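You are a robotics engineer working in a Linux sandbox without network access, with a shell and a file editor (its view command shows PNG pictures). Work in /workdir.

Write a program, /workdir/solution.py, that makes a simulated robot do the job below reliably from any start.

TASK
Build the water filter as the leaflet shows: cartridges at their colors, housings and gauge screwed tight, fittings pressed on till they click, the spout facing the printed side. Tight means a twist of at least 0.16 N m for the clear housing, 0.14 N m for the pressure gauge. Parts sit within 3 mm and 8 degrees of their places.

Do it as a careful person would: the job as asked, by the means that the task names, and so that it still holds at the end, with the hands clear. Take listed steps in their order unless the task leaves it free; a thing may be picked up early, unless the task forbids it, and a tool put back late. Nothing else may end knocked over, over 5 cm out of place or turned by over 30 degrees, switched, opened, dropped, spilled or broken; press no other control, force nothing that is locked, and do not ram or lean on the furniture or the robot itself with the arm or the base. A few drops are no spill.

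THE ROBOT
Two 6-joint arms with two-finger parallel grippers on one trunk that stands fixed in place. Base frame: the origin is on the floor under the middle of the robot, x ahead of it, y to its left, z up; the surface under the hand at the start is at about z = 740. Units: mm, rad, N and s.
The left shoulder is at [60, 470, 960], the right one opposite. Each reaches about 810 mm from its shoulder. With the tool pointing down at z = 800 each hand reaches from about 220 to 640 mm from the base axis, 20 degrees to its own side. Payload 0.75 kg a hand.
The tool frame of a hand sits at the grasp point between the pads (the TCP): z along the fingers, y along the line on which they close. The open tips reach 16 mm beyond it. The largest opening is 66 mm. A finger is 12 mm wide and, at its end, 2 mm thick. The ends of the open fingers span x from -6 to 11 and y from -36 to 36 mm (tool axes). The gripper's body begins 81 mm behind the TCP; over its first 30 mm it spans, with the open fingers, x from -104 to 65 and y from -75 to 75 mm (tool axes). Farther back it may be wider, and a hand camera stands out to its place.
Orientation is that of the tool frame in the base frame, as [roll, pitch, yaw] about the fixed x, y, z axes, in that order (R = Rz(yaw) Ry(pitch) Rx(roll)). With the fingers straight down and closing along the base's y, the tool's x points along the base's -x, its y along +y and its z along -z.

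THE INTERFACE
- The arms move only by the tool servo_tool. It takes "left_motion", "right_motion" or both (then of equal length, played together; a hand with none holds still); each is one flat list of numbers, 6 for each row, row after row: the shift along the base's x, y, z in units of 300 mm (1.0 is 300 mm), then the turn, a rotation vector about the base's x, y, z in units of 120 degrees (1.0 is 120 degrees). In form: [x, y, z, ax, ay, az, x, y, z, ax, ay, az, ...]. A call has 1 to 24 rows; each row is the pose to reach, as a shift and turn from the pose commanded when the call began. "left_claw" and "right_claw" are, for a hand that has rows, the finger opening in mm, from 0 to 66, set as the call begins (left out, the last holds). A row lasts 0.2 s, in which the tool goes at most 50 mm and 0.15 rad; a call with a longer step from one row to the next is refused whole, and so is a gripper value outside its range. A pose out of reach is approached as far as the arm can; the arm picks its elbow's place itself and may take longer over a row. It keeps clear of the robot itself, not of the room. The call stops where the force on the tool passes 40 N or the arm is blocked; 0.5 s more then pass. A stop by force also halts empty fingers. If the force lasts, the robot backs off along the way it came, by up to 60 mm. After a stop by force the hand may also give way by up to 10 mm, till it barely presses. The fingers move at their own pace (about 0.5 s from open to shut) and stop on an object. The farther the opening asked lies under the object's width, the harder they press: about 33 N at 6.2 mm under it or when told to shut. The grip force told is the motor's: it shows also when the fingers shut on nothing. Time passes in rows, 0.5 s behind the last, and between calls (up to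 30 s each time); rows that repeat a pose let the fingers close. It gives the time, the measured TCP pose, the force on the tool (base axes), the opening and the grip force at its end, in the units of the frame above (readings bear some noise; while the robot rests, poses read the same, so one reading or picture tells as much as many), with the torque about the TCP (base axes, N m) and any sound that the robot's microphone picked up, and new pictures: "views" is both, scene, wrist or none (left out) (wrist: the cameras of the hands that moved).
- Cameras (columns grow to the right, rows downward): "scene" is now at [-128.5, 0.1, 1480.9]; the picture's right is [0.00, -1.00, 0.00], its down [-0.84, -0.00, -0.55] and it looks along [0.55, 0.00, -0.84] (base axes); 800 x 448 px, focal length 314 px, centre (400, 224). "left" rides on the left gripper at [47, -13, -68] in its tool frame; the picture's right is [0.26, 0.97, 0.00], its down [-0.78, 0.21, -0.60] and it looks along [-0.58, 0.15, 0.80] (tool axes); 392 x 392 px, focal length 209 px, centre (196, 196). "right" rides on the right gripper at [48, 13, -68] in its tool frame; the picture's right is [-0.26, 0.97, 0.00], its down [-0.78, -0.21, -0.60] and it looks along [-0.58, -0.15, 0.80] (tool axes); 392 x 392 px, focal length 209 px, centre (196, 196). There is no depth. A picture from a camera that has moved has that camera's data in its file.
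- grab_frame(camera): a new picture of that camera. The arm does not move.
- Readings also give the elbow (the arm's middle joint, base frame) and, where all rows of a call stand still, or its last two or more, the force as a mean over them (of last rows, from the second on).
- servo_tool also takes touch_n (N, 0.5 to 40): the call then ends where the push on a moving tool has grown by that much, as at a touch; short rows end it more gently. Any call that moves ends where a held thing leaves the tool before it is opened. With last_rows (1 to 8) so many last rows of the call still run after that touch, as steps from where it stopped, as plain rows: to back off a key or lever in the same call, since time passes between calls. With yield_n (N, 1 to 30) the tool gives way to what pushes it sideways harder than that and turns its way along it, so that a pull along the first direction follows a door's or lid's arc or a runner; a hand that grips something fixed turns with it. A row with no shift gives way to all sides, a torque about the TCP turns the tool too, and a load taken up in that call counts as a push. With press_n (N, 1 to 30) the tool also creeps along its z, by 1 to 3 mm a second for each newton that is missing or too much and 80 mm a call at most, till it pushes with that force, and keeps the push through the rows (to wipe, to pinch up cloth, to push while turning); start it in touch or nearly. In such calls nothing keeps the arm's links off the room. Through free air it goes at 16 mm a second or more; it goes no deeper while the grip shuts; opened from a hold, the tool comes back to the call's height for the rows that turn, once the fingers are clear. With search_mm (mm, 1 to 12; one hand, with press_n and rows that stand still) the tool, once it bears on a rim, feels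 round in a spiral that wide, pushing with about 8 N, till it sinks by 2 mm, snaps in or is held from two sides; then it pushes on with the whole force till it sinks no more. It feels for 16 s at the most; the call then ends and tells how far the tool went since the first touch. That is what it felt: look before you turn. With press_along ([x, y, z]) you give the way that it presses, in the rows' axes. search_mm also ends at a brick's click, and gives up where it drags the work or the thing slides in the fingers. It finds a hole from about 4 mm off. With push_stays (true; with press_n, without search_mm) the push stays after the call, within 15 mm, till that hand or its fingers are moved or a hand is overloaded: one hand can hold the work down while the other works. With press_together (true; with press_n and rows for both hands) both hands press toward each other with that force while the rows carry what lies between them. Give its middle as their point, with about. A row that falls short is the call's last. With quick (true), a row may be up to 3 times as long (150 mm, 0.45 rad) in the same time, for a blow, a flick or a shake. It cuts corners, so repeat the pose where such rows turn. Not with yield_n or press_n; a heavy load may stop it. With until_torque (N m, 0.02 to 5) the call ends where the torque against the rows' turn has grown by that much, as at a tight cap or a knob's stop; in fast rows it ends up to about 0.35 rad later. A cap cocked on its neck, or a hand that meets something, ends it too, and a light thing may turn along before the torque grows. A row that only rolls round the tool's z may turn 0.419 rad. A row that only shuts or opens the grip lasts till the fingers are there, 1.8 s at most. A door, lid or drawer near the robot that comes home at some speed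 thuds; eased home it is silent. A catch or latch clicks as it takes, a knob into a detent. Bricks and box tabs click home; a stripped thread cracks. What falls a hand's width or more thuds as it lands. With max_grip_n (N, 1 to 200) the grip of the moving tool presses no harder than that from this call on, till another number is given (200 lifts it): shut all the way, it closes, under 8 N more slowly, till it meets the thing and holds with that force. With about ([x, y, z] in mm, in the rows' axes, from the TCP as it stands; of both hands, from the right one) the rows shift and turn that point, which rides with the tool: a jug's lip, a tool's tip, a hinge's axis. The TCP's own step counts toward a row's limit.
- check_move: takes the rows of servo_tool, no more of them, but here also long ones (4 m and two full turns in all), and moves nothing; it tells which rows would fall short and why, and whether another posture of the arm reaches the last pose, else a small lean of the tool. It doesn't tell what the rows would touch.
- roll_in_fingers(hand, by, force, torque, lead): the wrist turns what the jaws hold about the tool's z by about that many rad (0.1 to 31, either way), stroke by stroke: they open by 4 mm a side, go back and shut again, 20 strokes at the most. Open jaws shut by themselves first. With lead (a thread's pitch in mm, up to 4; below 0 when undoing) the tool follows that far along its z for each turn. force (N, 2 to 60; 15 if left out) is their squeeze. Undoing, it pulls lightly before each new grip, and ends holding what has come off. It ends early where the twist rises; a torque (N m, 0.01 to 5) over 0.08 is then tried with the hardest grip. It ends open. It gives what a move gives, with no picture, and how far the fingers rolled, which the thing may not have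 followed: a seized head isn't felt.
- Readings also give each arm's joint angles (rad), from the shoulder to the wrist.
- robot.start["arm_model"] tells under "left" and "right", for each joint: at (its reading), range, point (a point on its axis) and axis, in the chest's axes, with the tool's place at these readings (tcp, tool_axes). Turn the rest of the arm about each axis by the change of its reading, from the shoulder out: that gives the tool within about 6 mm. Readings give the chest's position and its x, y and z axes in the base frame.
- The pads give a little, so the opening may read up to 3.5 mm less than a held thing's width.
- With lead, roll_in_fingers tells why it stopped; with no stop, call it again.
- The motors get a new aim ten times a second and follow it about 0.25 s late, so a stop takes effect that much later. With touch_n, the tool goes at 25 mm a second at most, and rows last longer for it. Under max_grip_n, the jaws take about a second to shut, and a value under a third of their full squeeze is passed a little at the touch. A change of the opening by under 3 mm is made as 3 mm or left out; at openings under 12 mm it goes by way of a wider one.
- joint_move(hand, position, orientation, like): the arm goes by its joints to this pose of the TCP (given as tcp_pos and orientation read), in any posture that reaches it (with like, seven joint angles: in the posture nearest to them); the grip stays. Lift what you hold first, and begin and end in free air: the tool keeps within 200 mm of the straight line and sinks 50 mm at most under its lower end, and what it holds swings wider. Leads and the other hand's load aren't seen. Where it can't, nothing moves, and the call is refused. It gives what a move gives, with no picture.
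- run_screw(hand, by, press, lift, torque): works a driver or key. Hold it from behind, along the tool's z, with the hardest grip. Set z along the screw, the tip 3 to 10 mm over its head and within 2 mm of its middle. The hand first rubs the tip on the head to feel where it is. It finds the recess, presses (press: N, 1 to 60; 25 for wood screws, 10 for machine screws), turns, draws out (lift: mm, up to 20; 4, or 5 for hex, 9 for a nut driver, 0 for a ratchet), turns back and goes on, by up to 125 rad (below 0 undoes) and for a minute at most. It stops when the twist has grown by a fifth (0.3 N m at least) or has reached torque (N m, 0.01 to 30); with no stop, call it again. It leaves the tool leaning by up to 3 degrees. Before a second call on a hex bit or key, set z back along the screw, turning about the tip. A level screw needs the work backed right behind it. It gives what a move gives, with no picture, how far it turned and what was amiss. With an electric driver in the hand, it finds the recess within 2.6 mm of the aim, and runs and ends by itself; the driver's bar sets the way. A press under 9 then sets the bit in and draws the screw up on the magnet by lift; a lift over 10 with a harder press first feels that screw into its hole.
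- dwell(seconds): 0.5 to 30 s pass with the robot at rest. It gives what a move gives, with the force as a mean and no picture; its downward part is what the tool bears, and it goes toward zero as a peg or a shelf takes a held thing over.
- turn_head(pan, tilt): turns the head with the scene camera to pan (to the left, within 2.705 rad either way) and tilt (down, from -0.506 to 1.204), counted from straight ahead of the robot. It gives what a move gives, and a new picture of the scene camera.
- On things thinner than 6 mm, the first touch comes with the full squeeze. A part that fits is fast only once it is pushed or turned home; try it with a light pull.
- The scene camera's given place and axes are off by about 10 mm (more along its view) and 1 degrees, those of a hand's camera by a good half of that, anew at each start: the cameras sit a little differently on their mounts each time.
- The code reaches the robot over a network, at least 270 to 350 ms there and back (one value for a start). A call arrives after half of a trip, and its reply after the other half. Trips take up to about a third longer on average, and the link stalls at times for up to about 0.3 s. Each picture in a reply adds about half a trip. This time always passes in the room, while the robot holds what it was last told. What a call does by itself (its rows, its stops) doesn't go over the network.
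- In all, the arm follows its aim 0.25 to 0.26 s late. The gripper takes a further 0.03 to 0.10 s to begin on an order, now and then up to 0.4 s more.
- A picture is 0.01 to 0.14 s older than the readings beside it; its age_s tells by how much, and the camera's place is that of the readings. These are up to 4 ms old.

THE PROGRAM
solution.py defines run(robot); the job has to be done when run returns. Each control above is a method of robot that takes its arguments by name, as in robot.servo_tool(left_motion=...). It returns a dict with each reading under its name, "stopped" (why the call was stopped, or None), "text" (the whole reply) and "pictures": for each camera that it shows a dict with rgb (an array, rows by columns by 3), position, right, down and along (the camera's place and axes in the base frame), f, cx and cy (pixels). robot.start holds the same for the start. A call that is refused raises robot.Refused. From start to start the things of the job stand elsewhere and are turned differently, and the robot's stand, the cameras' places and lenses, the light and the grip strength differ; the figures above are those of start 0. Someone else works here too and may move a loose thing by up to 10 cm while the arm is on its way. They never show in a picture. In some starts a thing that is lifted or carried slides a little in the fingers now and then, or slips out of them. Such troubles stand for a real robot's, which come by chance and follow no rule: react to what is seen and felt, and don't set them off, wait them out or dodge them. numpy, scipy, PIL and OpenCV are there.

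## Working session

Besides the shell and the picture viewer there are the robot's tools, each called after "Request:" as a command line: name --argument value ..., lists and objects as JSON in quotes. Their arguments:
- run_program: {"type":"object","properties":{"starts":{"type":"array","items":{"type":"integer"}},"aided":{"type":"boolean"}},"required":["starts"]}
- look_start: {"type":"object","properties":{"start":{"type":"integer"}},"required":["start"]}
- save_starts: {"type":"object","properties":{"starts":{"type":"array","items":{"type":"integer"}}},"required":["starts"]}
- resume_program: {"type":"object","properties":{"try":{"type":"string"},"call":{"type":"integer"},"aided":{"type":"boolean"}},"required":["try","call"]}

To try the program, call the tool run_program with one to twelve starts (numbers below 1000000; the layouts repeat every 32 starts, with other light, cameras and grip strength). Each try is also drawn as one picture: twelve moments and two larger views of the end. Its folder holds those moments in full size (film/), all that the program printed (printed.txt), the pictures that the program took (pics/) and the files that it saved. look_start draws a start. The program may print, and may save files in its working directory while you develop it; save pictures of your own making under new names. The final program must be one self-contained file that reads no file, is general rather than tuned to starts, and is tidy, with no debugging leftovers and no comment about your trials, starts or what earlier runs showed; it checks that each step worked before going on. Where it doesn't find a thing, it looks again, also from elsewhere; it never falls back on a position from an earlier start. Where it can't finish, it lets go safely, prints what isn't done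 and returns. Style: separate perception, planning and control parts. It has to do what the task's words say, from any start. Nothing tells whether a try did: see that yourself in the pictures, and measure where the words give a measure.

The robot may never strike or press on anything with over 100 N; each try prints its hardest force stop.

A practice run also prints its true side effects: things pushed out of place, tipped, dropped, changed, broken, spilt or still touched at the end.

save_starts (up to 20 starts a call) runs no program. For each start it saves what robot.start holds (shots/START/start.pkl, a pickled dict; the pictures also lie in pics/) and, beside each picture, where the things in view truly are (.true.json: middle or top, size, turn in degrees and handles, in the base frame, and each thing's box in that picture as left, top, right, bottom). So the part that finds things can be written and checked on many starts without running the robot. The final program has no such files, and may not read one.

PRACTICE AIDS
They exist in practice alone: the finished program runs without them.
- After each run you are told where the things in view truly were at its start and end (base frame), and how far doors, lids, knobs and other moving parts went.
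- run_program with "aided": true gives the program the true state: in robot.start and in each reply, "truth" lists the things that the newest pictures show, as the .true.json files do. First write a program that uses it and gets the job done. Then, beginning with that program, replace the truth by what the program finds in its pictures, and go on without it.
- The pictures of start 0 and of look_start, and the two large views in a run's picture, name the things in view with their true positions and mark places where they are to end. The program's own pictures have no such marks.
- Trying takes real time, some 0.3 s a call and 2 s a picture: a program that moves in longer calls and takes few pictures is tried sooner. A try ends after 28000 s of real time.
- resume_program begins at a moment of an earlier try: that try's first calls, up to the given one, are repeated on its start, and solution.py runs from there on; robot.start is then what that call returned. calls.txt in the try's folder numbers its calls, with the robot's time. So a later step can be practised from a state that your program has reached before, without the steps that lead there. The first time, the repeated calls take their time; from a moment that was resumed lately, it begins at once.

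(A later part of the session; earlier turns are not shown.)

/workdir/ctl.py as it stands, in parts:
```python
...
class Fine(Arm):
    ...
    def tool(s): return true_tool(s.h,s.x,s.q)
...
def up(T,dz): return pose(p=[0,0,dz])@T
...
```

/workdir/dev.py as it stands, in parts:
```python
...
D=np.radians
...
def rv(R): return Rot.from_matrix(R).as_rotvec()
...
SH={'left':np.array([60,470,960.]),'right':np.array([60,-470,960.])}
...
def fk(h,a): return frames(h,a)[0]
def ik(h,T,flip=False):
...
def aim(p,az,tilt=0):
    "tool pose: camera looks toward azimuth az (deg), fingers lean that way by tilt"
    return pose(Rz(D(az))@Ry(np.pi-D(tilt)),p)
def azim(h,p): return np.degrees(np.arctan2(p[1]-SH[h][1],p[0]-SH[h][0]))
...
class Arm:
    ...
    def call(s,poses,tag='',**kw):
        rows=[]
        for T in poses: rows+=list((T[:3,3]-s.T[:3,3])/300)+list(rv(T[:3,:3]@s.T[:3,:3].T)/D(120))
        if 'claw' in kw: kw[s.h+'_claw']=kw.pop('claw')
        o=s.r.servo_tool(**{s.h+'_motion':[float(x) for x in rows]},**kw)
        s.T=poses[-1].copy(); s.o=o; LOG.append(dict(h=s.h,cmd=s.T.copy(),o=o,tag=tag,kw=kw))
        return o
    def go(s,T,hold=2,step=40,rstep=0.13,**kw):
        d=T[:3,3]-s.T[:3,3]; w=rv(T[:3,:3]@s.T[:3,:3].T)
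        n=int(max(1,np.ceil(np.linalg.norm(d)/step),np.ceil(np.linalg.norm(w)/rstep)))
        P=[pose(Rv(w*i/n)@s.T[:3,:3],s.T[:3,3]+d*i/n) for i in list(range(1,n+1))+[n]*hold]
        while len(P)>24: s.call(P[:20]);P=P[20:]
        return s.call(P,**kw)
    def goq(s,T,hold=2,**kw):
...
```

```bash
cd /workdir; grep -v "stops so far" runs/007_start0/printed.txt | head -64 | cut -c1-170
```

```text
   settle 0 [-3.67 -5.46 -3.12] [-0.41  1.06  0.05] [ 0.42  0.08 -0.85 -0.41 -0.31  0.69] [ 0.7   0.98 -0.3  -0.34 -0.66  0.48]
   settle 1 [-2.49 -1.24 -2.98] [-0.25  0.75  0.52] [ 0.04 -0.28 -0.2  -0.33 -0.26  0.74] [ 0.68  0.68 -0.76 -0.61 -0.87  1.12]
   settle 2 [-0.74  0.76 -1.31] [-0.17  0.04  0.07] [-0.19 -0.19  0.03  0.12  0.02 -0.18] [ 0.48 -1.22 -0.78 -0.44 -0.81  0.83]
   settle 3 [-1.48 -2.77 -0.73] [-0.11  0.57  0.17] [ 0.29  0.1  -0.34 -0.33 -0.27  0.64] [ 0.17 -1.09 -0.06 -0.2  -0.47  0.54]
   settle 4 [ 0.66 -0.89  1.46] [ 0.31  0.24 -0.12] [ 0.33  0.16  0.06 -0.46 -0.21  0.46] [ 0.46  0.66 -0.7  -0.61 -0.64  0.9 ]
   settle 5 [-1.31 -1.55 -0.41] [-0.1   0.23 -0.22] [ 0.08  0.14 -0.33 -0.09 -0.05 -0.09] [ 0.49  0.77 -0.06 -0.62 -0.67  0.74]
   settle 6 [-0.16 -0.23  1.41] [-0.16 -0.18  0.37] [-0.1   0.21 -0.03  0.27 -0.14  0.12] [ 0.38  0.96 -0.79 -0.34 -0.8   0.34]
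   settle 7 [ 0.45 -0.49  0.43] [ 0.21  0.39 -0.34] [ 0.28 -0.06  0.19 -0.48 -0.31  0.19] [ 0.12  0.87 -0.51 -0.41 -1.08  0.51]
   settle 0 [-2.43 -0.95 -2.77] [-0.38  0.62  0.26] [-0.05 -0.17 -0.23 -0.24 -0.29  0.26] [ 0.23  0.73 -1.38 -0.22  0.06  0.21]
   settle 1 [ 1.81 -0.59  1.33] [ 0.05  0.24 -0.01] [ 0.26 -0.24  0.7  -0.22 -0.58  0.28] [ 0.09 -1.31 -0.65 -0.4  -0.71  0.45]
   settle 2 [ 0.   -1.88 -1.42] [-0.2   0.39 -0.02] [ 0.19 -0.06 -0.16 -0.17 -0.18  0.19] [ 0.28 -1.34 -0.15 -0.54 -0.8   0.6 ]
   settle 3 [1.39 0.51 0.45] [ 0.11 -0.19 -0.02] [ 0.05 -0.13  0.32  0.08  0.01  0.02] [ 0.3  -1.45 -0.51 -0.44 -0.76  0.59]
   settle 4 [-1.22 -0.06 -0.31] [-0.08  0.37 -0.02] [-0.01 -0.07  0.07 -0.24 -0.29  0.01] [ 0.28 -1.5   0.23 -0.09 -0.48  0.11]
   settle 5 [-1.72 -0.35 -0.53] [-0.17  0.6  -0.02] [ 0.01 -0.14  0.16 -0.36 -0.54  0.05] [ 0.16 -1.64  0.38 -0.44 -0.97  0.16]
   settle 6 [-1.31 -1.27 -2.13] [-0.2   0.39  0.09] [ 0.04  0.   -0.42 -0.17  0.01  0.16] [ 0.17 -1.61 -0.06 -0.56 -0.89  0.23]
   settle 7 [-1.31 -1.27 -1.93] [-0.2   0.39  0.09] [ 0.04  0.01 -0.4  -0.17 -0.02  0.16] [ 0.22 -0.89 -1.12 -0.71 -0.21  0.37]
   settle 0 [-1.65 -5.68 -9.11] [-0.61  1.15  0.01] [ 0.45 -0.28 -0.92 -0.81 -0.08  0.86] [ 0.17 -1.78 -0.37 -0.65 -0.43  0.82]
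   settle 1 [-0.24 -3.35 -4.08] [-0.45  0.77 -0.04] [ 0.31 -0.23 -0.11 -0.45 -0.54  0.48] [ 0.41 -1.96 -0.64 -0.98 -0.95  1.17]
   settle 2 [1.39 0.48 1.78] [ 0.3  -0.25  0.01] [ 0.09  0.04  0.14 -0.15  0.2   0.18] [ 0.45 -1.89 -0.71 -1.06 -0.67  1.27]
   settle 3 [-2.15 -0.78 -1.28] [-0.41  0.44 -0.02] [-0.1   0.04 -0.12  0.09 -0.51 -0.18] [ 0.34  0.56  0.12 -0.95 -0.35  1.06]
   settle 4 [ 0.25 -0.76 -0.02] [-0.11  0.68  0.13] [ 0.23 -0.22  0.59 -0.76 -0.95  0.69] [ 0.08  0.34 -0.25 -0.62 -1.22  0.59]
   settle 5 [ 2.12 -0.31  0.34] [0.03 0.05 0.13] [ 0.23 -0.26  0.54 -0.35 -0.3   0.54] [ 0.33 -1.31  0.6  -0.85 -1.38  1.03]
   settle 6 [ 0.73 -0.89 -1.79] [-0.08  0.18  0.13] [ 0.17 -0.21  0.08 -0.31 -0.06  0.47] [ 0.47 -1.48  0.6  -1.11 -1.4   1.41]
   settle 7 [-1.02  0.15 -2.22] [-0.15  0.13  0.08] [-0.08 -0.13 -0.14  0.03  0.08 -0.01] [ 0.36 -1.58  0.45 -1.04 -1.31  1.33]
   settle 0 [-2.76 -3.53  8.21] [ 0.29  0.02 -0.3 ] [ 0.61  2.03 -0.46 -0.39 -1.46  0.6 ] [ 0.33  0.53  0.09 -0.58 -1.46  0.81]
   settle 1 [ 2.22 -1.48  8.34] [ 0.41 -0.92 -0.36] [ 0.45  1.7   0.01  0.05 -0.71  0.05] [ 0.69  1.93 -0.7  -0.47 -1.95  0.78]
   settle 2 [1.1  1.58 1.96] [ 0.53 -0.31  0.19] [ 0.05  0.34  0.08 -0.52  0.09  0.63] [ 0.68  2.02 -0.63 -0.37 -1.76  0.7 ]
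   settle 3 [-5.63 -1.52 -0.1 ] [-0.54  1.6   0.22] [-0.07 -0.05  0.01 -0.31 -1.64  0.37] [ 0.6   1.92  0.28 -0.6  -1.43  0.98]
   settle 4 [ 0.56 -1.38  6.56] [ 0.38 -0.31 -0.48] [ 0.46  1.34  0.01 -0.31 -0.91  0.21] [ 0.29  0.22  0.12 -0.86 -2.09  1.13]
   settle 5 [4.55 0.25 7.46] [ 0.73 -1.66 -0.37] [ 0.31  1.54 -0.03  0.11  0.3  -0.14] [ 0.54  1.54  0.08 -0.7  -1.66  0.96]
   settle 6 [-1.6  -0.28  3.48] [-0.11  0.59  0.56] [ 0.02  0.51  0.28 -0.23 -1.37  0.75] [ 0.51  1.82 -0.6  -0.1  -1.25  0.63]
   settle 7 [-2.08 -0.21  1.37] [-0.08  0.67  0.26] [ 0.01  0.19  0.13 -0.33 -0.96  0.52] [ 0.52  1.93  0.31 -0.41 -2.    1.04]
pre tcp [ 327.82 -123.33  757.92] c-q [ 0.33  1.05 -0.43 -0.39 -0.95  0.43] F [-1.0, -0.9, 4.7] M [-0.31, 0.12, 0.05] w 0.0 25.8 68.7
press 0 tcp [ 327.84 -123.25  756.53] c-q [ 0.32  1.57 -0.56 -0.39 -1.23  0.43] F [-2.6, -3.8, 14.0] M [-0.21, 0.15, -0.03] w 0.0 25.5 70.0
press 1 tcp [ 327.94 -123.25  756.53] c-q [ 0.33  2.23 -0.59 -0.4  -1.85  0.46] F [-3.5, -5.0, 21.5] M [-0.31, 0.3, -0.06] w 0.0 25.6 71.3
press 2 tcp [ 328.05 -123.26  756.55] c-q [ 0.34  2.94 -0.76 -0.41 -2.29  0.48] F [-6.2, -10.1, 31.1] M [-0.38, 0.34, -0.06] w 0.0 25.4 72.5
   >> stopped in row 2 (right hand) the force on the tool passed its limit at 44 N (the readings are from after the stop); the commanded pose is now the measured one
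STOP stopped in row 2 (right hand): the force on the tool passed its limit at 44 N (the readings are from after the stop); the commanded pose is now the measured one
press 3 tcp [ 327.84 -123.35  756.43] c-q [ 0.33  3.58 -0.78 -0.43 -3.01  0.49] F [3.9, 4.7, 3.4] M [0.05, 0.08, -0.06] w 0.0 25.6 73.9
press 4 tcp [ 327.86 -123.16  756.47] c-q [ 0.31  4.35 -1.06 -0.43 -3.28  0.42] F [-0.7, -0.3, 10.5] M [-0.28, 0.33, -0.1] w 0.0 0.1 75.2
press 5 tcp [ 327.96 -123.06  756.47] c-q [ 0.32  5.02 -1.14 -0.45 -3.87  0.45] F [-3.9, -4.1, 18.4] M [-0.35, 0.37, -0.12] w 0.0 0.0 76.5
press 6 tcp [ 328.05 -123.06  756.47] c-q [ 0.3   5.73 -1.3  -0.38 -4.36  0.45] F [-4.3, -6.5, 28.2] M [-0.43, 0.42, -0.08] w 0.0 0.0 77.8
press 7 tcp [ 328.16 -122.97  756.49] c-q [ 0.3   6.47 -1.52 -0.39 -4.77  0.46] F [-8.4, -11.3, 36.0] M [-0.47, 0.51, -0.05] w 0.0 0.2 79.1
   >> stopped in row 2 (right hand) the force on the tool passed its limit at 53 N (the readings are from after the stop); the commanded pose is now the measured one
STOP stopped in row 2 (right hand): the force on the tool passed its limit at 53 N (the readings are from after the stop); the commanded pose is now the measured one
press 8 tcp [ 327.74 -123.16  756.47] c-q [ 0.25  7.18 -1.68 -0.34 -5.43  0.34] F [-0.4, -0.2, 0.2] M [0.1, -0.09, 0.01] w 0.0 0.0 80.3
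press 9 tcp [ 328.78 -121.88  756.43] c-q [ 0.27  7.85 -1.8  -0.4  -5.59  0.46] F [-2.6, -4.6, 5.3] M [-0.17, 0.18, -0.03] w 0.0 0.5 81.6
press 10 tcp [ 328.88 -121.88  756.43] c-q [ 0.28  8.57 -1.97 -0.41 -6.13  0.49] F [-6.1, -8.9, 15.4] M [-0.22, 0.26, -0.03] w 0.0 0.2 82.9
press 11 tcp [ 328.98 -121.78  756.43] c-q [ 0.28  9.27 -2.14 -0.43 -6.66  0.51] F [-8.6, -11.9, 23.8] M [-0.3, 0.3, -0.02] w 0.0 0.3 84.2
press 12 tcp [ 329.07 -121.78  756.44] c-q [ 0.24 10.05 -2.46 -0.29 -7.01  0.33] F [-9.3, -10.5, 33.6] M [-0.6, 0.51, -0.03] w 0.0 0.3 85.7
   >> stopped in row 2 (right hand) the force on the tool passed its limit at 48 N (the readings are from after the stop); the commanded pose is now the measured one
STOP stopped in row 2 (right hand): the force on the tool passed its limit at 48 N (the readings are from after the stop); the commanded pose is now the measured one
press 13 tcp [ 328.86 -121.98  756.33] c-q [ 0.24 10.75 -2.67 -0.31 -7.63  0.35] F [3.6, 4.4, 2.9] M [0.04, 0.04, -0.02] w 0.0 0.0 87.0
at post tcp [460.84 147.13 798.2 ] c-q [-0.28  0.17  0.31  0.25 -0.61 -0.37] F [0.8, -0.6, 4.1] M [0.25, 0.18, -0.05] w 30.0 0.1 109.7
(array([-1.95,  4.4 , -7.8 ]), array([0.58, 1.11, 0.22]))
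gripped tcp [459.66 145.81 797.64] c-q [-0.03  0.09  0.08  0.43 -0.16  0.03] F [-5.4, 2.6, 2.9] M [0.02, -0.47, 0.09] w 11.6 33.2 111.4
drag tcp [453.32 148.1  797.31] c-q [-0.8  -2.38  0.39  0.3  -0.24  0.13] F [19.6, -14.4, -8.1] M [0.14, 0.06, 0.11] w 11.6 32.7 113.4
{'centre': [428.0, 59.0, 775.0], 'yaw': -88.0, 'tilt': 0}
drag tcp [445.93 150.66 797.32] c-q [-1.21 -2.43  0.46  0.09 -0.22 -0.05] F [20.8, -13.4, -8.5] M [0.26, -0.02, 0.09] w 11.6 32.5 115.3
{'centre': [424.0, 61.0, 775.0], 'yaw': -87.0, 'tilt': 0}
drag tcp [437.23 153.2  797.24] c-q [-1.38 -2.45  0.46 -0.34 -0.41  0.07] F [20.5, -10.3, -8.3] M [-0.07, 0.04, 0.15] w 11.6 32.6 117.4
{'centre': [419.0, 62.0, 775.0], 'yaw': -85.0, 'tilt': 0}
drag tcp [428.75 154.65 796.98] c-q [-1.73 -2.45  0.37 -0.39 -0.23 -0.1 ] F [19.3, -8.0, -7.8] M [0.01, -0.07, 0.12] w 11.6 32.6 119.6
{'centre': [413.0, 63.0, 775.0], 'yaw': -83.0, 'tilt': 0}
```

```bash
cd /workdir && ls && cat dev.py
```

```text
__pycache__
ba.py
ba2.py
basep.pkl
cal.pkl
cal2.pkl
ctl.py
dev.py
fing.py
fit.py
kin.py
kin2.py
lib0.py
mont.py
parts_ba.py
pics
runs
shots
solution.py
start0
tab.py
v
views.pkl
import numpy as np, pickle, time
from scipy.spatial.transform import Rotation as Rot
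np.set_printoptions(precision=2,suppress=True,linewidth=160)
D=np.radians
def Rx(a): c,s=np.cos(a),np.sin(a); return np.array([[1,0,0],[0,c,-s],[0,s,c]])
def Ry(a): c,s=np.cos(a),np.sin(a); return np.array([[c,0,s],[0,1,0],[-s,0,c]])
def Rz(a): c,s=np.cos(a),np.sin(a); return np.array([[c,-s,0],[s,c,0],[0,0,1]])
def pose(R=np.eye(3),p=(0,0,0)):
    T=np.eye(4);T[:3,:3]=R;T[:3,3]=p;return T
def inv(T): return pose(T[:3,:3].T,-T[:3,:3].T@T[:3,3])
def rv(R): return Rot.from_matrix(R).as_rotvec()
def Rv(w): return Rot.from_rotvec(w).as_matrix()
SH={'left':np.array([60,470,960.]),'right':np.array([60,-470,960.])}
SG={'left':np.array([-1,1,1,-1,1,-1.]),'right':np.ones(6)}
LO=np.array([-3.054,-1.815,0.035,-3.054,-1.832,-3.054]);HI=np.array([3.054,1.2217,3.106,3.054,2.199,3.054])
L3=200.
def joints(o,h): q=np.array(o[h+'_joint angles']); return np.delete(q,2)*SG[h]
def frames(h,a):
    R1=Rz(a[0]);R2=R1@Ry(a[1]);e=SH[h]+R2@[60,0,300];R3=R2@Ry(a[2]);w=e+R3[:,2]*300
    R4=R3@Rz(a[3]);R5=R4@Ry(a[4]);R6=R5@Rz(a[5])
    axes=np.array([R1[:,2],R2[:,1],R3[:,1],R3[:,2],R4[:,1],R5[:,2]]);pts=np.array([SH[h],SH[h],e,w,w,w])
    return pose(R6,w+R6[:,2]*L3),axes,pts
def fk(h,a): return frames(h,a)[0]
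def ik(h,T,flip=False):
    w=T[:3,3]-T[:3,2]*L3-SH[h]; a1=np.arctan2(w[1],w[0]); r=np.hypot(w[0],w[1]); d=np.hypot(r,w[2]); l1=np.hypot(60,300)
    c=(d*d-l1*l1-9e4)/(2*l1*300)
    if abs(c)>1: return None
    b=np.arccos(c); o=np.arctan2(60,300)
    a2=np.arctan2(r,w[2])-np.arctan2(300*np.sin(b),l1+300*np.cos(b))-o; a3=b+o
    M=(Rz(a1)@Ry(a2+a3)).T@T[:3,:3]; s=-1 if flip else 1
    a5=s*np.arccos(np.clip(M[2,2],-1,1)); a4=np.arctan2(s*M[1,2],s*M[0,2]); a6=np.arctan2(s*M[2,1],-s*M[2,0])
    return np.array([a1,a2,a3,a4,a5,a6])
def okq(a,m=0.05): return a is not None and np.all(a>LO+m) and np.all(a<HI-m)
def tool(o,h): return pose(Rot.from_euler('xyz',o[h+'_orientation']).as_matrix(),o[h+'_tcp_pos'])
def campose(p): return pose(np.array([p['right'],p['down'],p['along']]).T,p['position'])
def aim(p,az,tilt=0):
    "tool pose: camera looks toward azimuth az (deg), fingers lean that way by tilt"
    return pose(Rz(D(az))@Ry(np.pi-D(tilt)),p)
def azim(h,p): return np.degrees(np.arctan2(p[1]-SH[h][1],p[0]-SH[h][0]))
LOG=[]
def save(): pickle.dump(LOG,open('log.pkl','wb'))
class Arm:
    def __init__(s,robot,h): s.r=robot;s.h=h;s.T=tool(robot.start,h);s.o=robot.start
    def call(s,poses,tag='',**kw):
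        rows=[]
        for T in poses: rows+=list((T[:3,3]-s.T[:3,3])/300)+list(rv(T[:3,:3]@s.T[:3,:3].T)/D(120))
        if 'claw' in kw: kw[s.h+'_claw']=kw.pop('claw')
        o=s.r.servo_tool(**{s.h+'_motion':[float(x) for x in rows]},**kw)
        s.T=poses[-1].copy(); s.o=o; LOG.append(dict(h=s.h,cmd=s.T.copy(),o=o,tag=tag,kw=kw))
        return o
    def go(s,T,hold=2,step=40,rstep=0.13,**kw):
        d=T[:3,3]-s.T[:3,3]; w=rv(T[:3,:3]@s.T[:3,:3].T)
        n=int(max(1,np.ceil(np.linalg.norm(d)/step),np.ceil(np.linalg.norm(w)/rstep)))
        P=[pose(Rv(w*i/n)@s.T[:3,:3],s.T[:3,3]+d*i/n) for i in list(range(1,n+1))+[n]*hold]
        while len(P)>24: s.call(P[:20]);P=P[20:]
        return s.call(P,**kw)
    def goq(s,T,hold=2,**kw):
        a0=ik(s.h,s.T);a1=ik(s.h,T);n=1
        while True:
            P=[fk(s.h,a0+(a1-a0)*i/n) for i in range(n+1)]
            if all(np.linalg.norm(A[:3,3]-B[:3,3])<45 and np.linalg.norm(rv(A[:3,:3]@B[:3,:3].T))<0.14 for A,B in zip(P,P[1:])): break
            n+=1
        P=P[1:]+[T]*hold
        while len(P)>24: s.call(P[:16]);P=P[16:]
        return s.call(P,**kw)
    def show(s,t=''):
        M=tool(s.o,s.h);o=s.o
        print(t,s.h,'cmd',s.T[:3,3],'d',M[:3,3]-s.T[:3,3],'dR',np.degrees(rv(M[:3,:3]@s.T[:3,:3].T)),'F',o[s.h+'_ft_force'],'M',o[s.h+'_wrist_torque'],'w',o[s.h+'_gripper_width'],o[s.h+'_grasp_force'],o['stopped'],o['clock'])
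def step(x): return pose(Rv(x[3:]),x[:3])
def diff(A,B): E=inv(A)@B; return np.concatenate([E[:3,3],rv(E[:3,:3])])
CAM={'left':pose(Rv(rv(np.array([[0.2570,0.9664,0.],[-0.7752,0.2058,-0.5972],[-0.5771,0.1535,0.8022]]).T)),[47.5,-12.6,-66.5]),
     'right':pose(Rv(rv(np.array([[-0.2555,0.9668,0.],[-0.7755,-0.205,-0.5972],[-0.5775,-0.153,0.802]]).T)),[47.4,12.3,-68.3])}
def shoulder(h,x): return pose(p=SH[h])@step(np.r_[x[12:15],D(x[15:17]),0])@pose(p=-SH[h])
def true_tool(h,x,a): return shoulder(h,x)@fk(h,a+D(x[:6]))
def cam_of(h,x): return CAM[h]@step(np.r_[x[6:9],D(x[9:12])])
def read_pose(h,x,T):
    a=ik(h,inv(shoulder(h,x))@T); return None if a is None else fk(h,a-D(x[:6]))
def seen_tool(h,x,o): return true_tool(h,x,ik(h,tool(o,h),joints(o,h)[4]<0))
```

```bash
cd /workdir && cat ctl.py && cat solution.py && cat fit.py
```

```text
from dev import *
cal=pickle.load(open('/workdir/cal.pkl','rb'))
class Fine(Arm):
    def __init__(s,robot,h,x):
        super().__init__(robot,h); s.x=x; s.T[:3,:3]=Ry(np.pi)
        s.mid=D([0,-.3,-.3,0,0,0]); s.half=D([.28,1.2,.85,.25,.35,.25]); s.edge=np.array([s.mid-s.half,s.mid+s.half]); s.c=ik(h,s.T); s.q=ik(h,tool(s.o,h))
    def goal(s,T): return ik(s.h,inv(shoulder(s.h,s.x))@T)-D(s.x[:6])
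    def tool(s): return true_tool(s.h,s.x,s.q)
    def send(s,cs,learn=True,**kw):
        "cs: list of joint commands"
        P=[];c0=s.c;A=s.T
        for c in cs:
            n=1
            while True:
                Q=[fk(s.h,c0+(c-c0)*i/n) for i in range(n+1)]
                if all(np.linalg.norm(a[:3,3]-b[:3,3])<45 and np.linalg.norm(rv(a[:3,:3]@b[:3,:3].T))<0.14 for a,b in zip(Q,Q[1:])): break
                n+=1
            P+=Q[1:];c0=c
        while len(P)>24: s.call(P[:16]);P=P[16:]
        o=s.call(P,**kw); q=ik(s.h,tool(o,s.h)); s.c=cs[-1]; dq=q-s.q; s.q=q; e=s.c-q
        s.moved=dq
        for k in o:
            if k in('sound','sounds','heard') or k not in s.r.start and 'joints allow' not in k and 'mean' not in k: print('   >>',k,o[k])
        if o['stopped']: print('STOP',o['stopped'])
        return o
    def move(s,T,**kw):
        g=s.goal(T); d=g-s.q; c=g+s.mid+s.half*np.clip(d/D(1),-1,1)
        return s.send([c,c],**kw)
    def err(s,T,pt=(0,0,0)):
        A=s.tool(); return (A@[*pt,1]-T@[*pt,1])[:3],np.degrees(rv(A[:3,:3]@T[:3,:3].T))
    def settle(s,T,tol=.5,n=8,verbose=False):
        g=s.goal(T); lever=np.array([500,500,350,200,200,100])
        for i in range(n):
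            ep,er=s.err(T)
            if verbose: print('   settle',i,ep,er,np.degrees(g-s.q),np.degrees(s.c-s.q))
            if np.linalg.norm(ep)<tol and np.linalg.norm(er)<tol: break
            d=g-s.q; e=s.c-s.q; sg=np.sign(d); need=np.abs(d)*lever>tol*.35
            at_edge=(e-s.mid)*sg>.6*s.half
            c=np.where(at_edge,s.c+.85*d,s.q+s.mid+sg*.7*s.half+.6*d)
            c=np.where(need,c,s.q+s.mid+np.clip(e-s.mid,-.5*s.half,.5*s.half))
            s.send([c])
        return i
    def line(s,T,stepmm=4,hold=1,**kw):
        A=s.tool(); n=max(1,int(np.ceil(np.linalg.norm(T[:3,3]-A[:3,3])/stepmm))); w=rv(T[:3,:3]@A[:3,:3].T)
        G=[s.q]+[s.goal(pose(Rv(w*i/n)@A[:3,:3],A[:3,3]+(T[:3,3]-A[:3,3])*i/n)) for i in range(1,n+1)]
        cs=[b+s.mid+s.half*np.clip((b-a)*n/D(.3),-1,1) for a,b in zip(G,G[1:])]
        return s.send(cs+[cs[-1]]*hold,**kw)
    def claw(s,w,n=4,**kw): 
        c=s.q+s.mid+np.clip(s.c-s.q-s.mid,-.4*s.half,.4*s.half); return s.send([c]*n,claw=w,**kw)
    def say(s,t=''):
        o=s.o;h=s.h; print(t,'tcp',s.tool()[:3,3],'c-q',np.degrees(s.c-s.q),'F',o[h+'_ft_force'],'M',o[h+'_wrist_torque'],'w',o[h+'_gripper_width'],o[h+'_grasp_force'],o['clock'])
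def up(T,dz): return pose(p=[0,0,dz])@T
def grip_pose(p,az,tilt=0,pad=(3.6,0,11)): return aim(p,az,tilt)@pose(p=-np.array(pad))
def thing(o,name,near=None):
    L=[t for t in o['truth'] if t['name']==name]
    if near is not None: L.sort(key=lambda t:np.linalg.norm(np.array(t['centre'][:2])-near[:2]))
    return {k:L[0][k] for k in('centre','yaw','tilt')} if L else None
import sys; sys.path.insert(0,'/workdir')
from ctl import *
def run(robot):
    t0=time.time()
    A={h:Fine(robot,h,cal[0,h]) for h in SH}; L,R=A['left'],A['right']
    for h in A: A[h].move(aim([330,SH[h][1],1100],0))
    for p,t in(([380,-200,850],0),([400,-50,880],0),([500,-50,880],30),([300,-350,830],0)):
        T=aim(p,azim('right',p),t); R.move(T); R.settle(T,verbose=True)
    # stiffness: press on the table
    p=[330,-120,760]; T=aim(p,azim('right',p)); R.move(up(T,60),claw=0); R.line(up(T,5)); R.settle(up(T,5)); R.line(up(T,-2),2); R.say('pre')
    for i in range(14):
        c=ik('right',up(R.T,-5)); R.send([c,c]); R.say('press %d'%i)
    R.move(up(T,100),claw=66); R.move(aim([330,-470,1100],0))
    # drag the base by the sediment post
    p=np.array([460,145,795.]); T=grip_pose(p,azim('left',p)); L.move(up(T,90)); L.line(up(T,30),10,claw=30); L.settle(up(T,30)); L.line(T); L.say('at post'); print(L.err(T))
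    L.claw(0,views='both'); L.say('gripped')
    for i in range(1,7):
        o=L.line(pose(p=[-10*i,0,0])@T,views='wrist' if i==6 else None or 'none'); L.say('drag'); print(thing(o,'filter base'))
    for i in range(1,5):
        o=L.line(pose(p=[-60,0,5*i])@T); L.say('lift'); print(thing(o,'filter base'))
    o=L.line(pose(p=[-60,0,0])@T); L.claw(40); o=L.line(pose(p=[-60,0,100])@T,20,views='both'); print(thing(o,'filter base'))
    save(); print(time.time()-t0)
import numpy as np, cv2
from scipy.spatial import ConvexHull
from dev import pose,inv,Rv,rv,Rx,Ry,Rz,D
COL=dict(white=(200,196,184),grey=(105,108,110),black=(30,30,30),orange=(205,100,35),brass=(170,125,30),wood=(115,78,52),
         blue=(30,75,150),red=(160,30,28),green=(30,115,55),finger=(28,27,26),dark=(45,40,35))
class Solid:
    def __init__(s,V,col,edge=True):
        s.V=np.asarray(V,float); s.col=col; s.edge=edge
        s.eq=np.unique(ConvexHull(s.V,qhull_options='QJ').equations.round(4),axis=0) if False else np.unique(ConvexHull(s.V).equations.round(5),axis=0)
def cyl(x,y,z0,z1,r,col,r1=None,n=36,edge=True):
    a=np.arange(n)*2*np.pi/n; k=2/(1+np.cos(np.pi/n)); r1=r if r1 is None else r1
    return Solid([(x+k*q*np.cos(t),y+k*q*np.sin(t),z) for z,q in((z0,r),(z1,r1)) for t in a],col,edge)
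def box(x0,x1,y0,y1,z0,z1,col,edge=True): return Solid([(x,y,z) for x in(x0,x1) for y in(y0,y1) for z in(z0,z1)],col,edge)
def project(pic,X): return X[...,:2]/X[...,2:]*pic['f']+[pic['cx']-.5,pic['cy']-.5]
def rays(pic,uv): return np.concatenate([(uv-[pic['cx']-.5,pic['cy']-.5])/pic['f'],np.ones(uv.shape[:-1]+(1,))],-1)
def xf(T,P): return P@T[:3,:3].T+T[:3,3]
def first_hit(scene,d):
    "scene: list of (solid, T cam<-obj)"
    best=np.full(len(d),np.inf); who=np.full(len(d),-1)
    for k,(s,T) in enumerate(scene):
        X=xf(T,s.V)
        if X[:,2].max()<1: continue
        idx=np.arange(len(d))
        if X[:,2].min()>1:
            u=X[:,:2]/X[:,2:]; idx=np.nonzero(((d[:,:2]>=u.min(0))&(d[:,:2]<=u.max(0))).all(1))[0]
            if not len(idx): continue
        n=s.eq[:,:3]@T[:3,:3].T; c=s.eq[:,3]-n@T[:3,3]
        den=d[idx]@n.T; den[np.abs(den)<1e-12]=1e-12; t=-c/den
        t0=np.where(den<0,t,0).max(1); t1=np.where(den>0,t,np.inf).min(1)
        ok=(t0<t1)&(t0<best[idx]); best[idx[ok]]=t0[ok]; who[idx[ok]]=k
    return who,best
def outline(pic,solids,T,others=(),gap=3.,back='wood'):
    scene=[(s,T) for s in solids]+list(others); out=[]
    for k,s in enumerate(solids):
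        if not s.edge: continue
        X=xf(T,s.V)
        if X[:,2].max()<10: continue
        idx=np.arange(len(X)); W=np.eye(len(X))
        if X[:,2].min()<10:
            f,b=idx[X[:,2]>=10],idx[X[:,2]<10]; i,j=np.repeat(f,len(b)),np.tile(b,len(f)); t=((X[i,2]-10)/(X[i,2]-X[j,2]))[:,None]
            W=np.vstack([W[f],W[i]*(1-t)+W[j]*t]); X=W@X
        uv=project(pic,X); h=cv2.convexHull(uv.astype(np.float32),returnPoints=False)[:,0]
        if len(h)<3: continue
        h2=np.roll(h,-1); e=uv[h2]-uv[h]; L=np.linalg.norm(e,axis=1); cum=np.concatenate([[0],np.cumsum(L)])
        at=np.arange(gap/2,cum[-1],gap); i=np.searchsorted(cum,at,'right')-1; t=(at-cum[i])/L[i]
        p=uv[h[i]]+e[i]*t[:,None]; n=np.stack([e[i,1],-e[i,0]],1)/L[i,None]
        t=(t/X[h2[i],2]/((1-t)/X[h[i],2]+t/X[h2[i],2]))[:,None]
        w=W[h[i]]*(1-t)+W[h2[i]]*t
        ok=((p>3)&(p<np.array(pic['rgb'].shape[1::-1])-4)).all(1)
        out.append((np.full(ok.sum(),k),w[ok]@s.V,p[ok],n[ok],list(w[ok])))
    if not out: return None
    k,P,p,n=[np.concatenate([o[i] for o in out]) for i in range(4)]; w=sum([o[4] for o in out],[])
    wi=first_hit(scene,rays(pic,p-n*.7))[0]; wo=first_hit(scene,rays(pic,p+n*.7))[0]
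    wf=np.concatenate([first_hit(scene,rays(pic,p+n*3))[0][None],first_hit(scene,rays(pic,p-n*2))[0][None]])
    names=np.array([s.col for s,_ in scene]+[back]); cols=np.array([COL.get(c,(0,0,0)) for c in names],float)
    con=tone(cols[wo])-tone(cols[wi]); nc=np.linalg.norm(con,axis=1)
    ok=(wi==k)&(nc>.15)&(names[wo]!='mask')&(names[wf[0]]==names[wo])&(names[wf[1]]!='mask')
    return dict(k=k[ok],P=P[ok],uv=p[ok],n=n[ok],con=con[ok]/nc[ok,None],size=nc[ok],w=[x for x,o in zip(w,ok) if o],bg=names[wo][ok])
def smooth(pic):
    if 'sm' not in pic: pic['sm']=cv2.GaussianBlur(pic['rgb'].astype(np.float32),(0,0),.6)
    return pic['sm']
def tone(rgb):
    v=np.log(np.asarray(rgb,np.float32)+12); return v-.6*v.mean(-1,keepdims=True)
def measure(pic,o,L):
    s=np.arange(-L-2,L+2.01,.5); t=np.stack([-o['n'][:,1],o['n'][:,0]],1); im=smooth(pic); v=0
    for a in(-1,0,1):
        g=(o['uv'][:,None]+o['n'][:,None]*s[None,:,None]+a*t[:,None]).astype(np.float32)
        v=v+cv2.remap(im,g[...,0],g[...,1],cv2.INTER_LINEAR,borderMode=cv2.BORDER_REPLICATE)/3
    u=tone(v); G=u[:,4:]-u[:,:-4]; s=s[2:-2]
    g=np.einsum('nsc,nc->ns',G,o['con']); q=(g-.5*np.sqrt(np.maximum((G**2).sum(2)-g**2,0)))/o['size'][:,None]
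    peak=(g[:,1:-1]>=g[:,2:])&(g[:,1:-1]>g[:,:-2])
    sc=np.where(peak,np.clip(q[:,1:-1],0,.5)*np.exp(-.5*(s[1:-1]/(.8*L))**2),0)
    j=sc.argmax(1)+1; i=np.arange(len(j))
    c=v[i,j+5]-v[i,j-1]; k=j[:,None]+np.arange(-1,6); prof=np.einsum('nsc,nc->ns',v[i[:,None],k],c)
    w=np.maximum(np.diff(prof,axis=1),0)**2+1e-6; d=s[j]+(w*np.arange(-1.25,1.3,.5)).sum(1)/w.sum(1)
    return d,np.clip((q[i,j]*(sc[i,j-1]>0)-.06)/.2,0,1)
def jac(pic,T,o):
    X=xf(T,o['P']); n=o['n']; gX=pic['f']/X[:,2:]*np.concatenate([n,-(n*X[:,:2]).sum(1,keepdims=True)/X[:,2:]],1)
    g=gX@T[:3,:3]; return np.concatenate([g,np.cross(o['P'],g)],1)
def step(x): return pose(Rv(x[3:]),x[:3])
def diff(A,B): E=inv(A)@B; return np.concatenate([E[:3,3],rv(E[:3,:3])])
def fit(pic,solids,T0,sig,others=(),Ls=(16,10,6,4,3,2.5),T=None,back='wood'):
    T=T0 if T is None else T; Pi=np.diag(1/np.asarray(sig,float)**2) if np.ndim(sig)==1 else sig
    for L in Ls:
        o=outline(pic,solids,T,others,back=back)
        if o is None or len(o['k'])<8: return None
        d,w0=measure(pic,o,L); J=jac(pic,T,o); x=np.zeros(6); e0=diff(T0,T)
        for c in np.geomspace(L,max(L/5,.6),6):
            r=d-J@x; w=w0/(1+(r/c)**2)**2/max(c,1)**2
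            H=J.T@(J*w[:,None])+Pi; x=np.linalg.solve(H,J.T@(w*d)-Pi@e0)
        T=T@step(x)
    r=d-J@x; good=(np.abs(r)<1)&(w0>.2)
    return dict(T=T,H=H,score=good.mean(),n=int(good.sum()),rms=np.sqrt((r[good]**2).mean()) if good.any() else 9,o=o,d=d,good=good)
def shift_search(pic,solids,T,R=45,others=(),back='wood'):
    o=outline(pic,solids,T,others,back=back); im=tone(cv2.GaussianBlur(smooth(pic),(0,0),2.))
    gx=cv2.Sobel(im,cv2.CV_32F,1,0)/8; gy=cv2.Sobel(im,cv2.CV_32F,0,1)/8; best=(-1,None)
    X=xf(T,o['P']); wk=1/np.sqrt(np.bincount(o['k'])[o['k']])
    for a in np.arange(-R,R+1,3)/pic['f']:
        Rs=np.array([Rx(a)@Ry(b) for b in np.arange(-R,R+1,3)/pic['f']]); uv=project(pic,X@Rs.transpose(0,2,1)).astype(np.float32)
        G=cv2.remap(gx,uv[...,0],uv[...,1],1)*o['n'][:,:1]+cv2.remap(gy,uv[...,0],uv[...,1],1)*o['n'][:,1:]
        sc=(np.clip((G*o['con']).sum(2)/o['size'],-.02,.08)*wk).sum(1); i=sc.argmax()
        if sc[i]>best[0]: best=(sc[i],Rs[i])
    return pose(best[1])@T
def draw(pic,fits,z=2,rot=True):
    im=cv2.resize(pic['rgb'][:,:,::-1],None,fx=z,fy=z,interpolation=cv2.INTER_CUBIC)
    for f in fits:
        if f is None: continue
        for p,g in zip(f['o']['uv'],f['good']): cv2.circle(im,tuple(int(round(v)) for v in (p+.5)*z-.5),1,(0,255,0) if g else (0,0,255),-1)
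    return im[::-1,::-1].copy() if rot else im
def sheet(ims,cols,out='/workdir/v/a.png'):
    ims=list(ims)
    while len(ims)%cols: ims.append(np.zeros_like(ims[0]))
    cv2.imwrite(out,np.vstack([np.hstack(ims[i:i+cols]) for i in range(0,len(ims),cols)]))
```

View /workdir/start0/pics/000_scene.png

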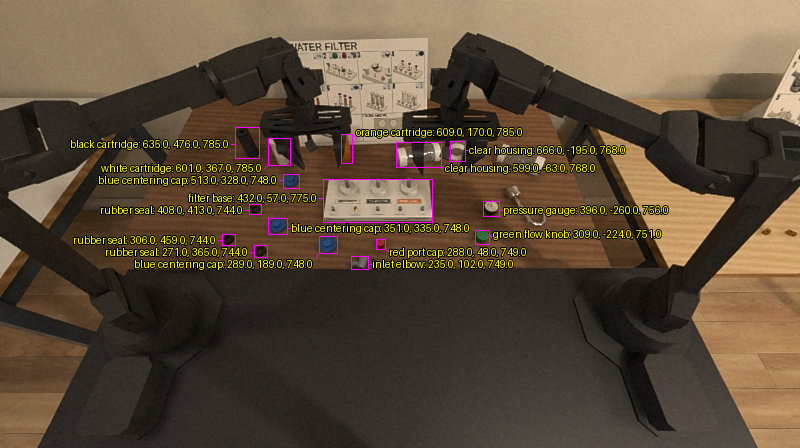

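```bash
cd /workdir && cat > solution.py <<'EOF'
import sys; sys.path.insert(0,'/workdir')
from ctl import *
def run(robot):
    out=[]
    for h,p,t in(('right',[380,-200,880],0),('right',[400,-50,900],0),('left',[500,100,900],30)):
        A=Arm(robot,h); T=aim(p,azim(h,p),t)
        o=robot.joint_move(hand=h,position=[float(v) for v in p],orientation=[float(v) for v in Rot.from_matrix(T[:3,:3]).as_euler('xyz')]); A.T=T.copy()
        if not out: print(o['text'])
        c0=ik(h,T); rec=[(c0,ik(h,tool(o,h)),o['clock'],o[h+'_ft_force'])]
        seq=list(np.arange(1,11)*.3)+[3]*3+list(3-np.arange(1,15)*.3)+[-1.2]*3+[3,3,-2,-2,4,4,4.1,4.2,4.3,4.4,4.5]
        for d in seq:
            c=c0+D(d)*np.array([1,-1,1,1,1,1]); o=A.call([fk(h,c)]) if np.linalg.norm(fk(h,c)[:3,3]-A.T[:3,3])<45 and np.linalg.norm(rv(fk(h,c)[:3,:3]@A.T[:3,:3].T))<.14 else A.go(fk(h,c),hold=0)
            rec.append((c,ik(h,tool(o,h)),o['clock'],o[h+'_ft_force']))
        out.append(rec)
        A.go(up(A.T,150)); A.goq(aim([330,SH[h][1],1100],0))
    print(o['text'])
    pickle.dump(out,open('sid.pkl','wb'))
EOF
```

```text
(no output)
```

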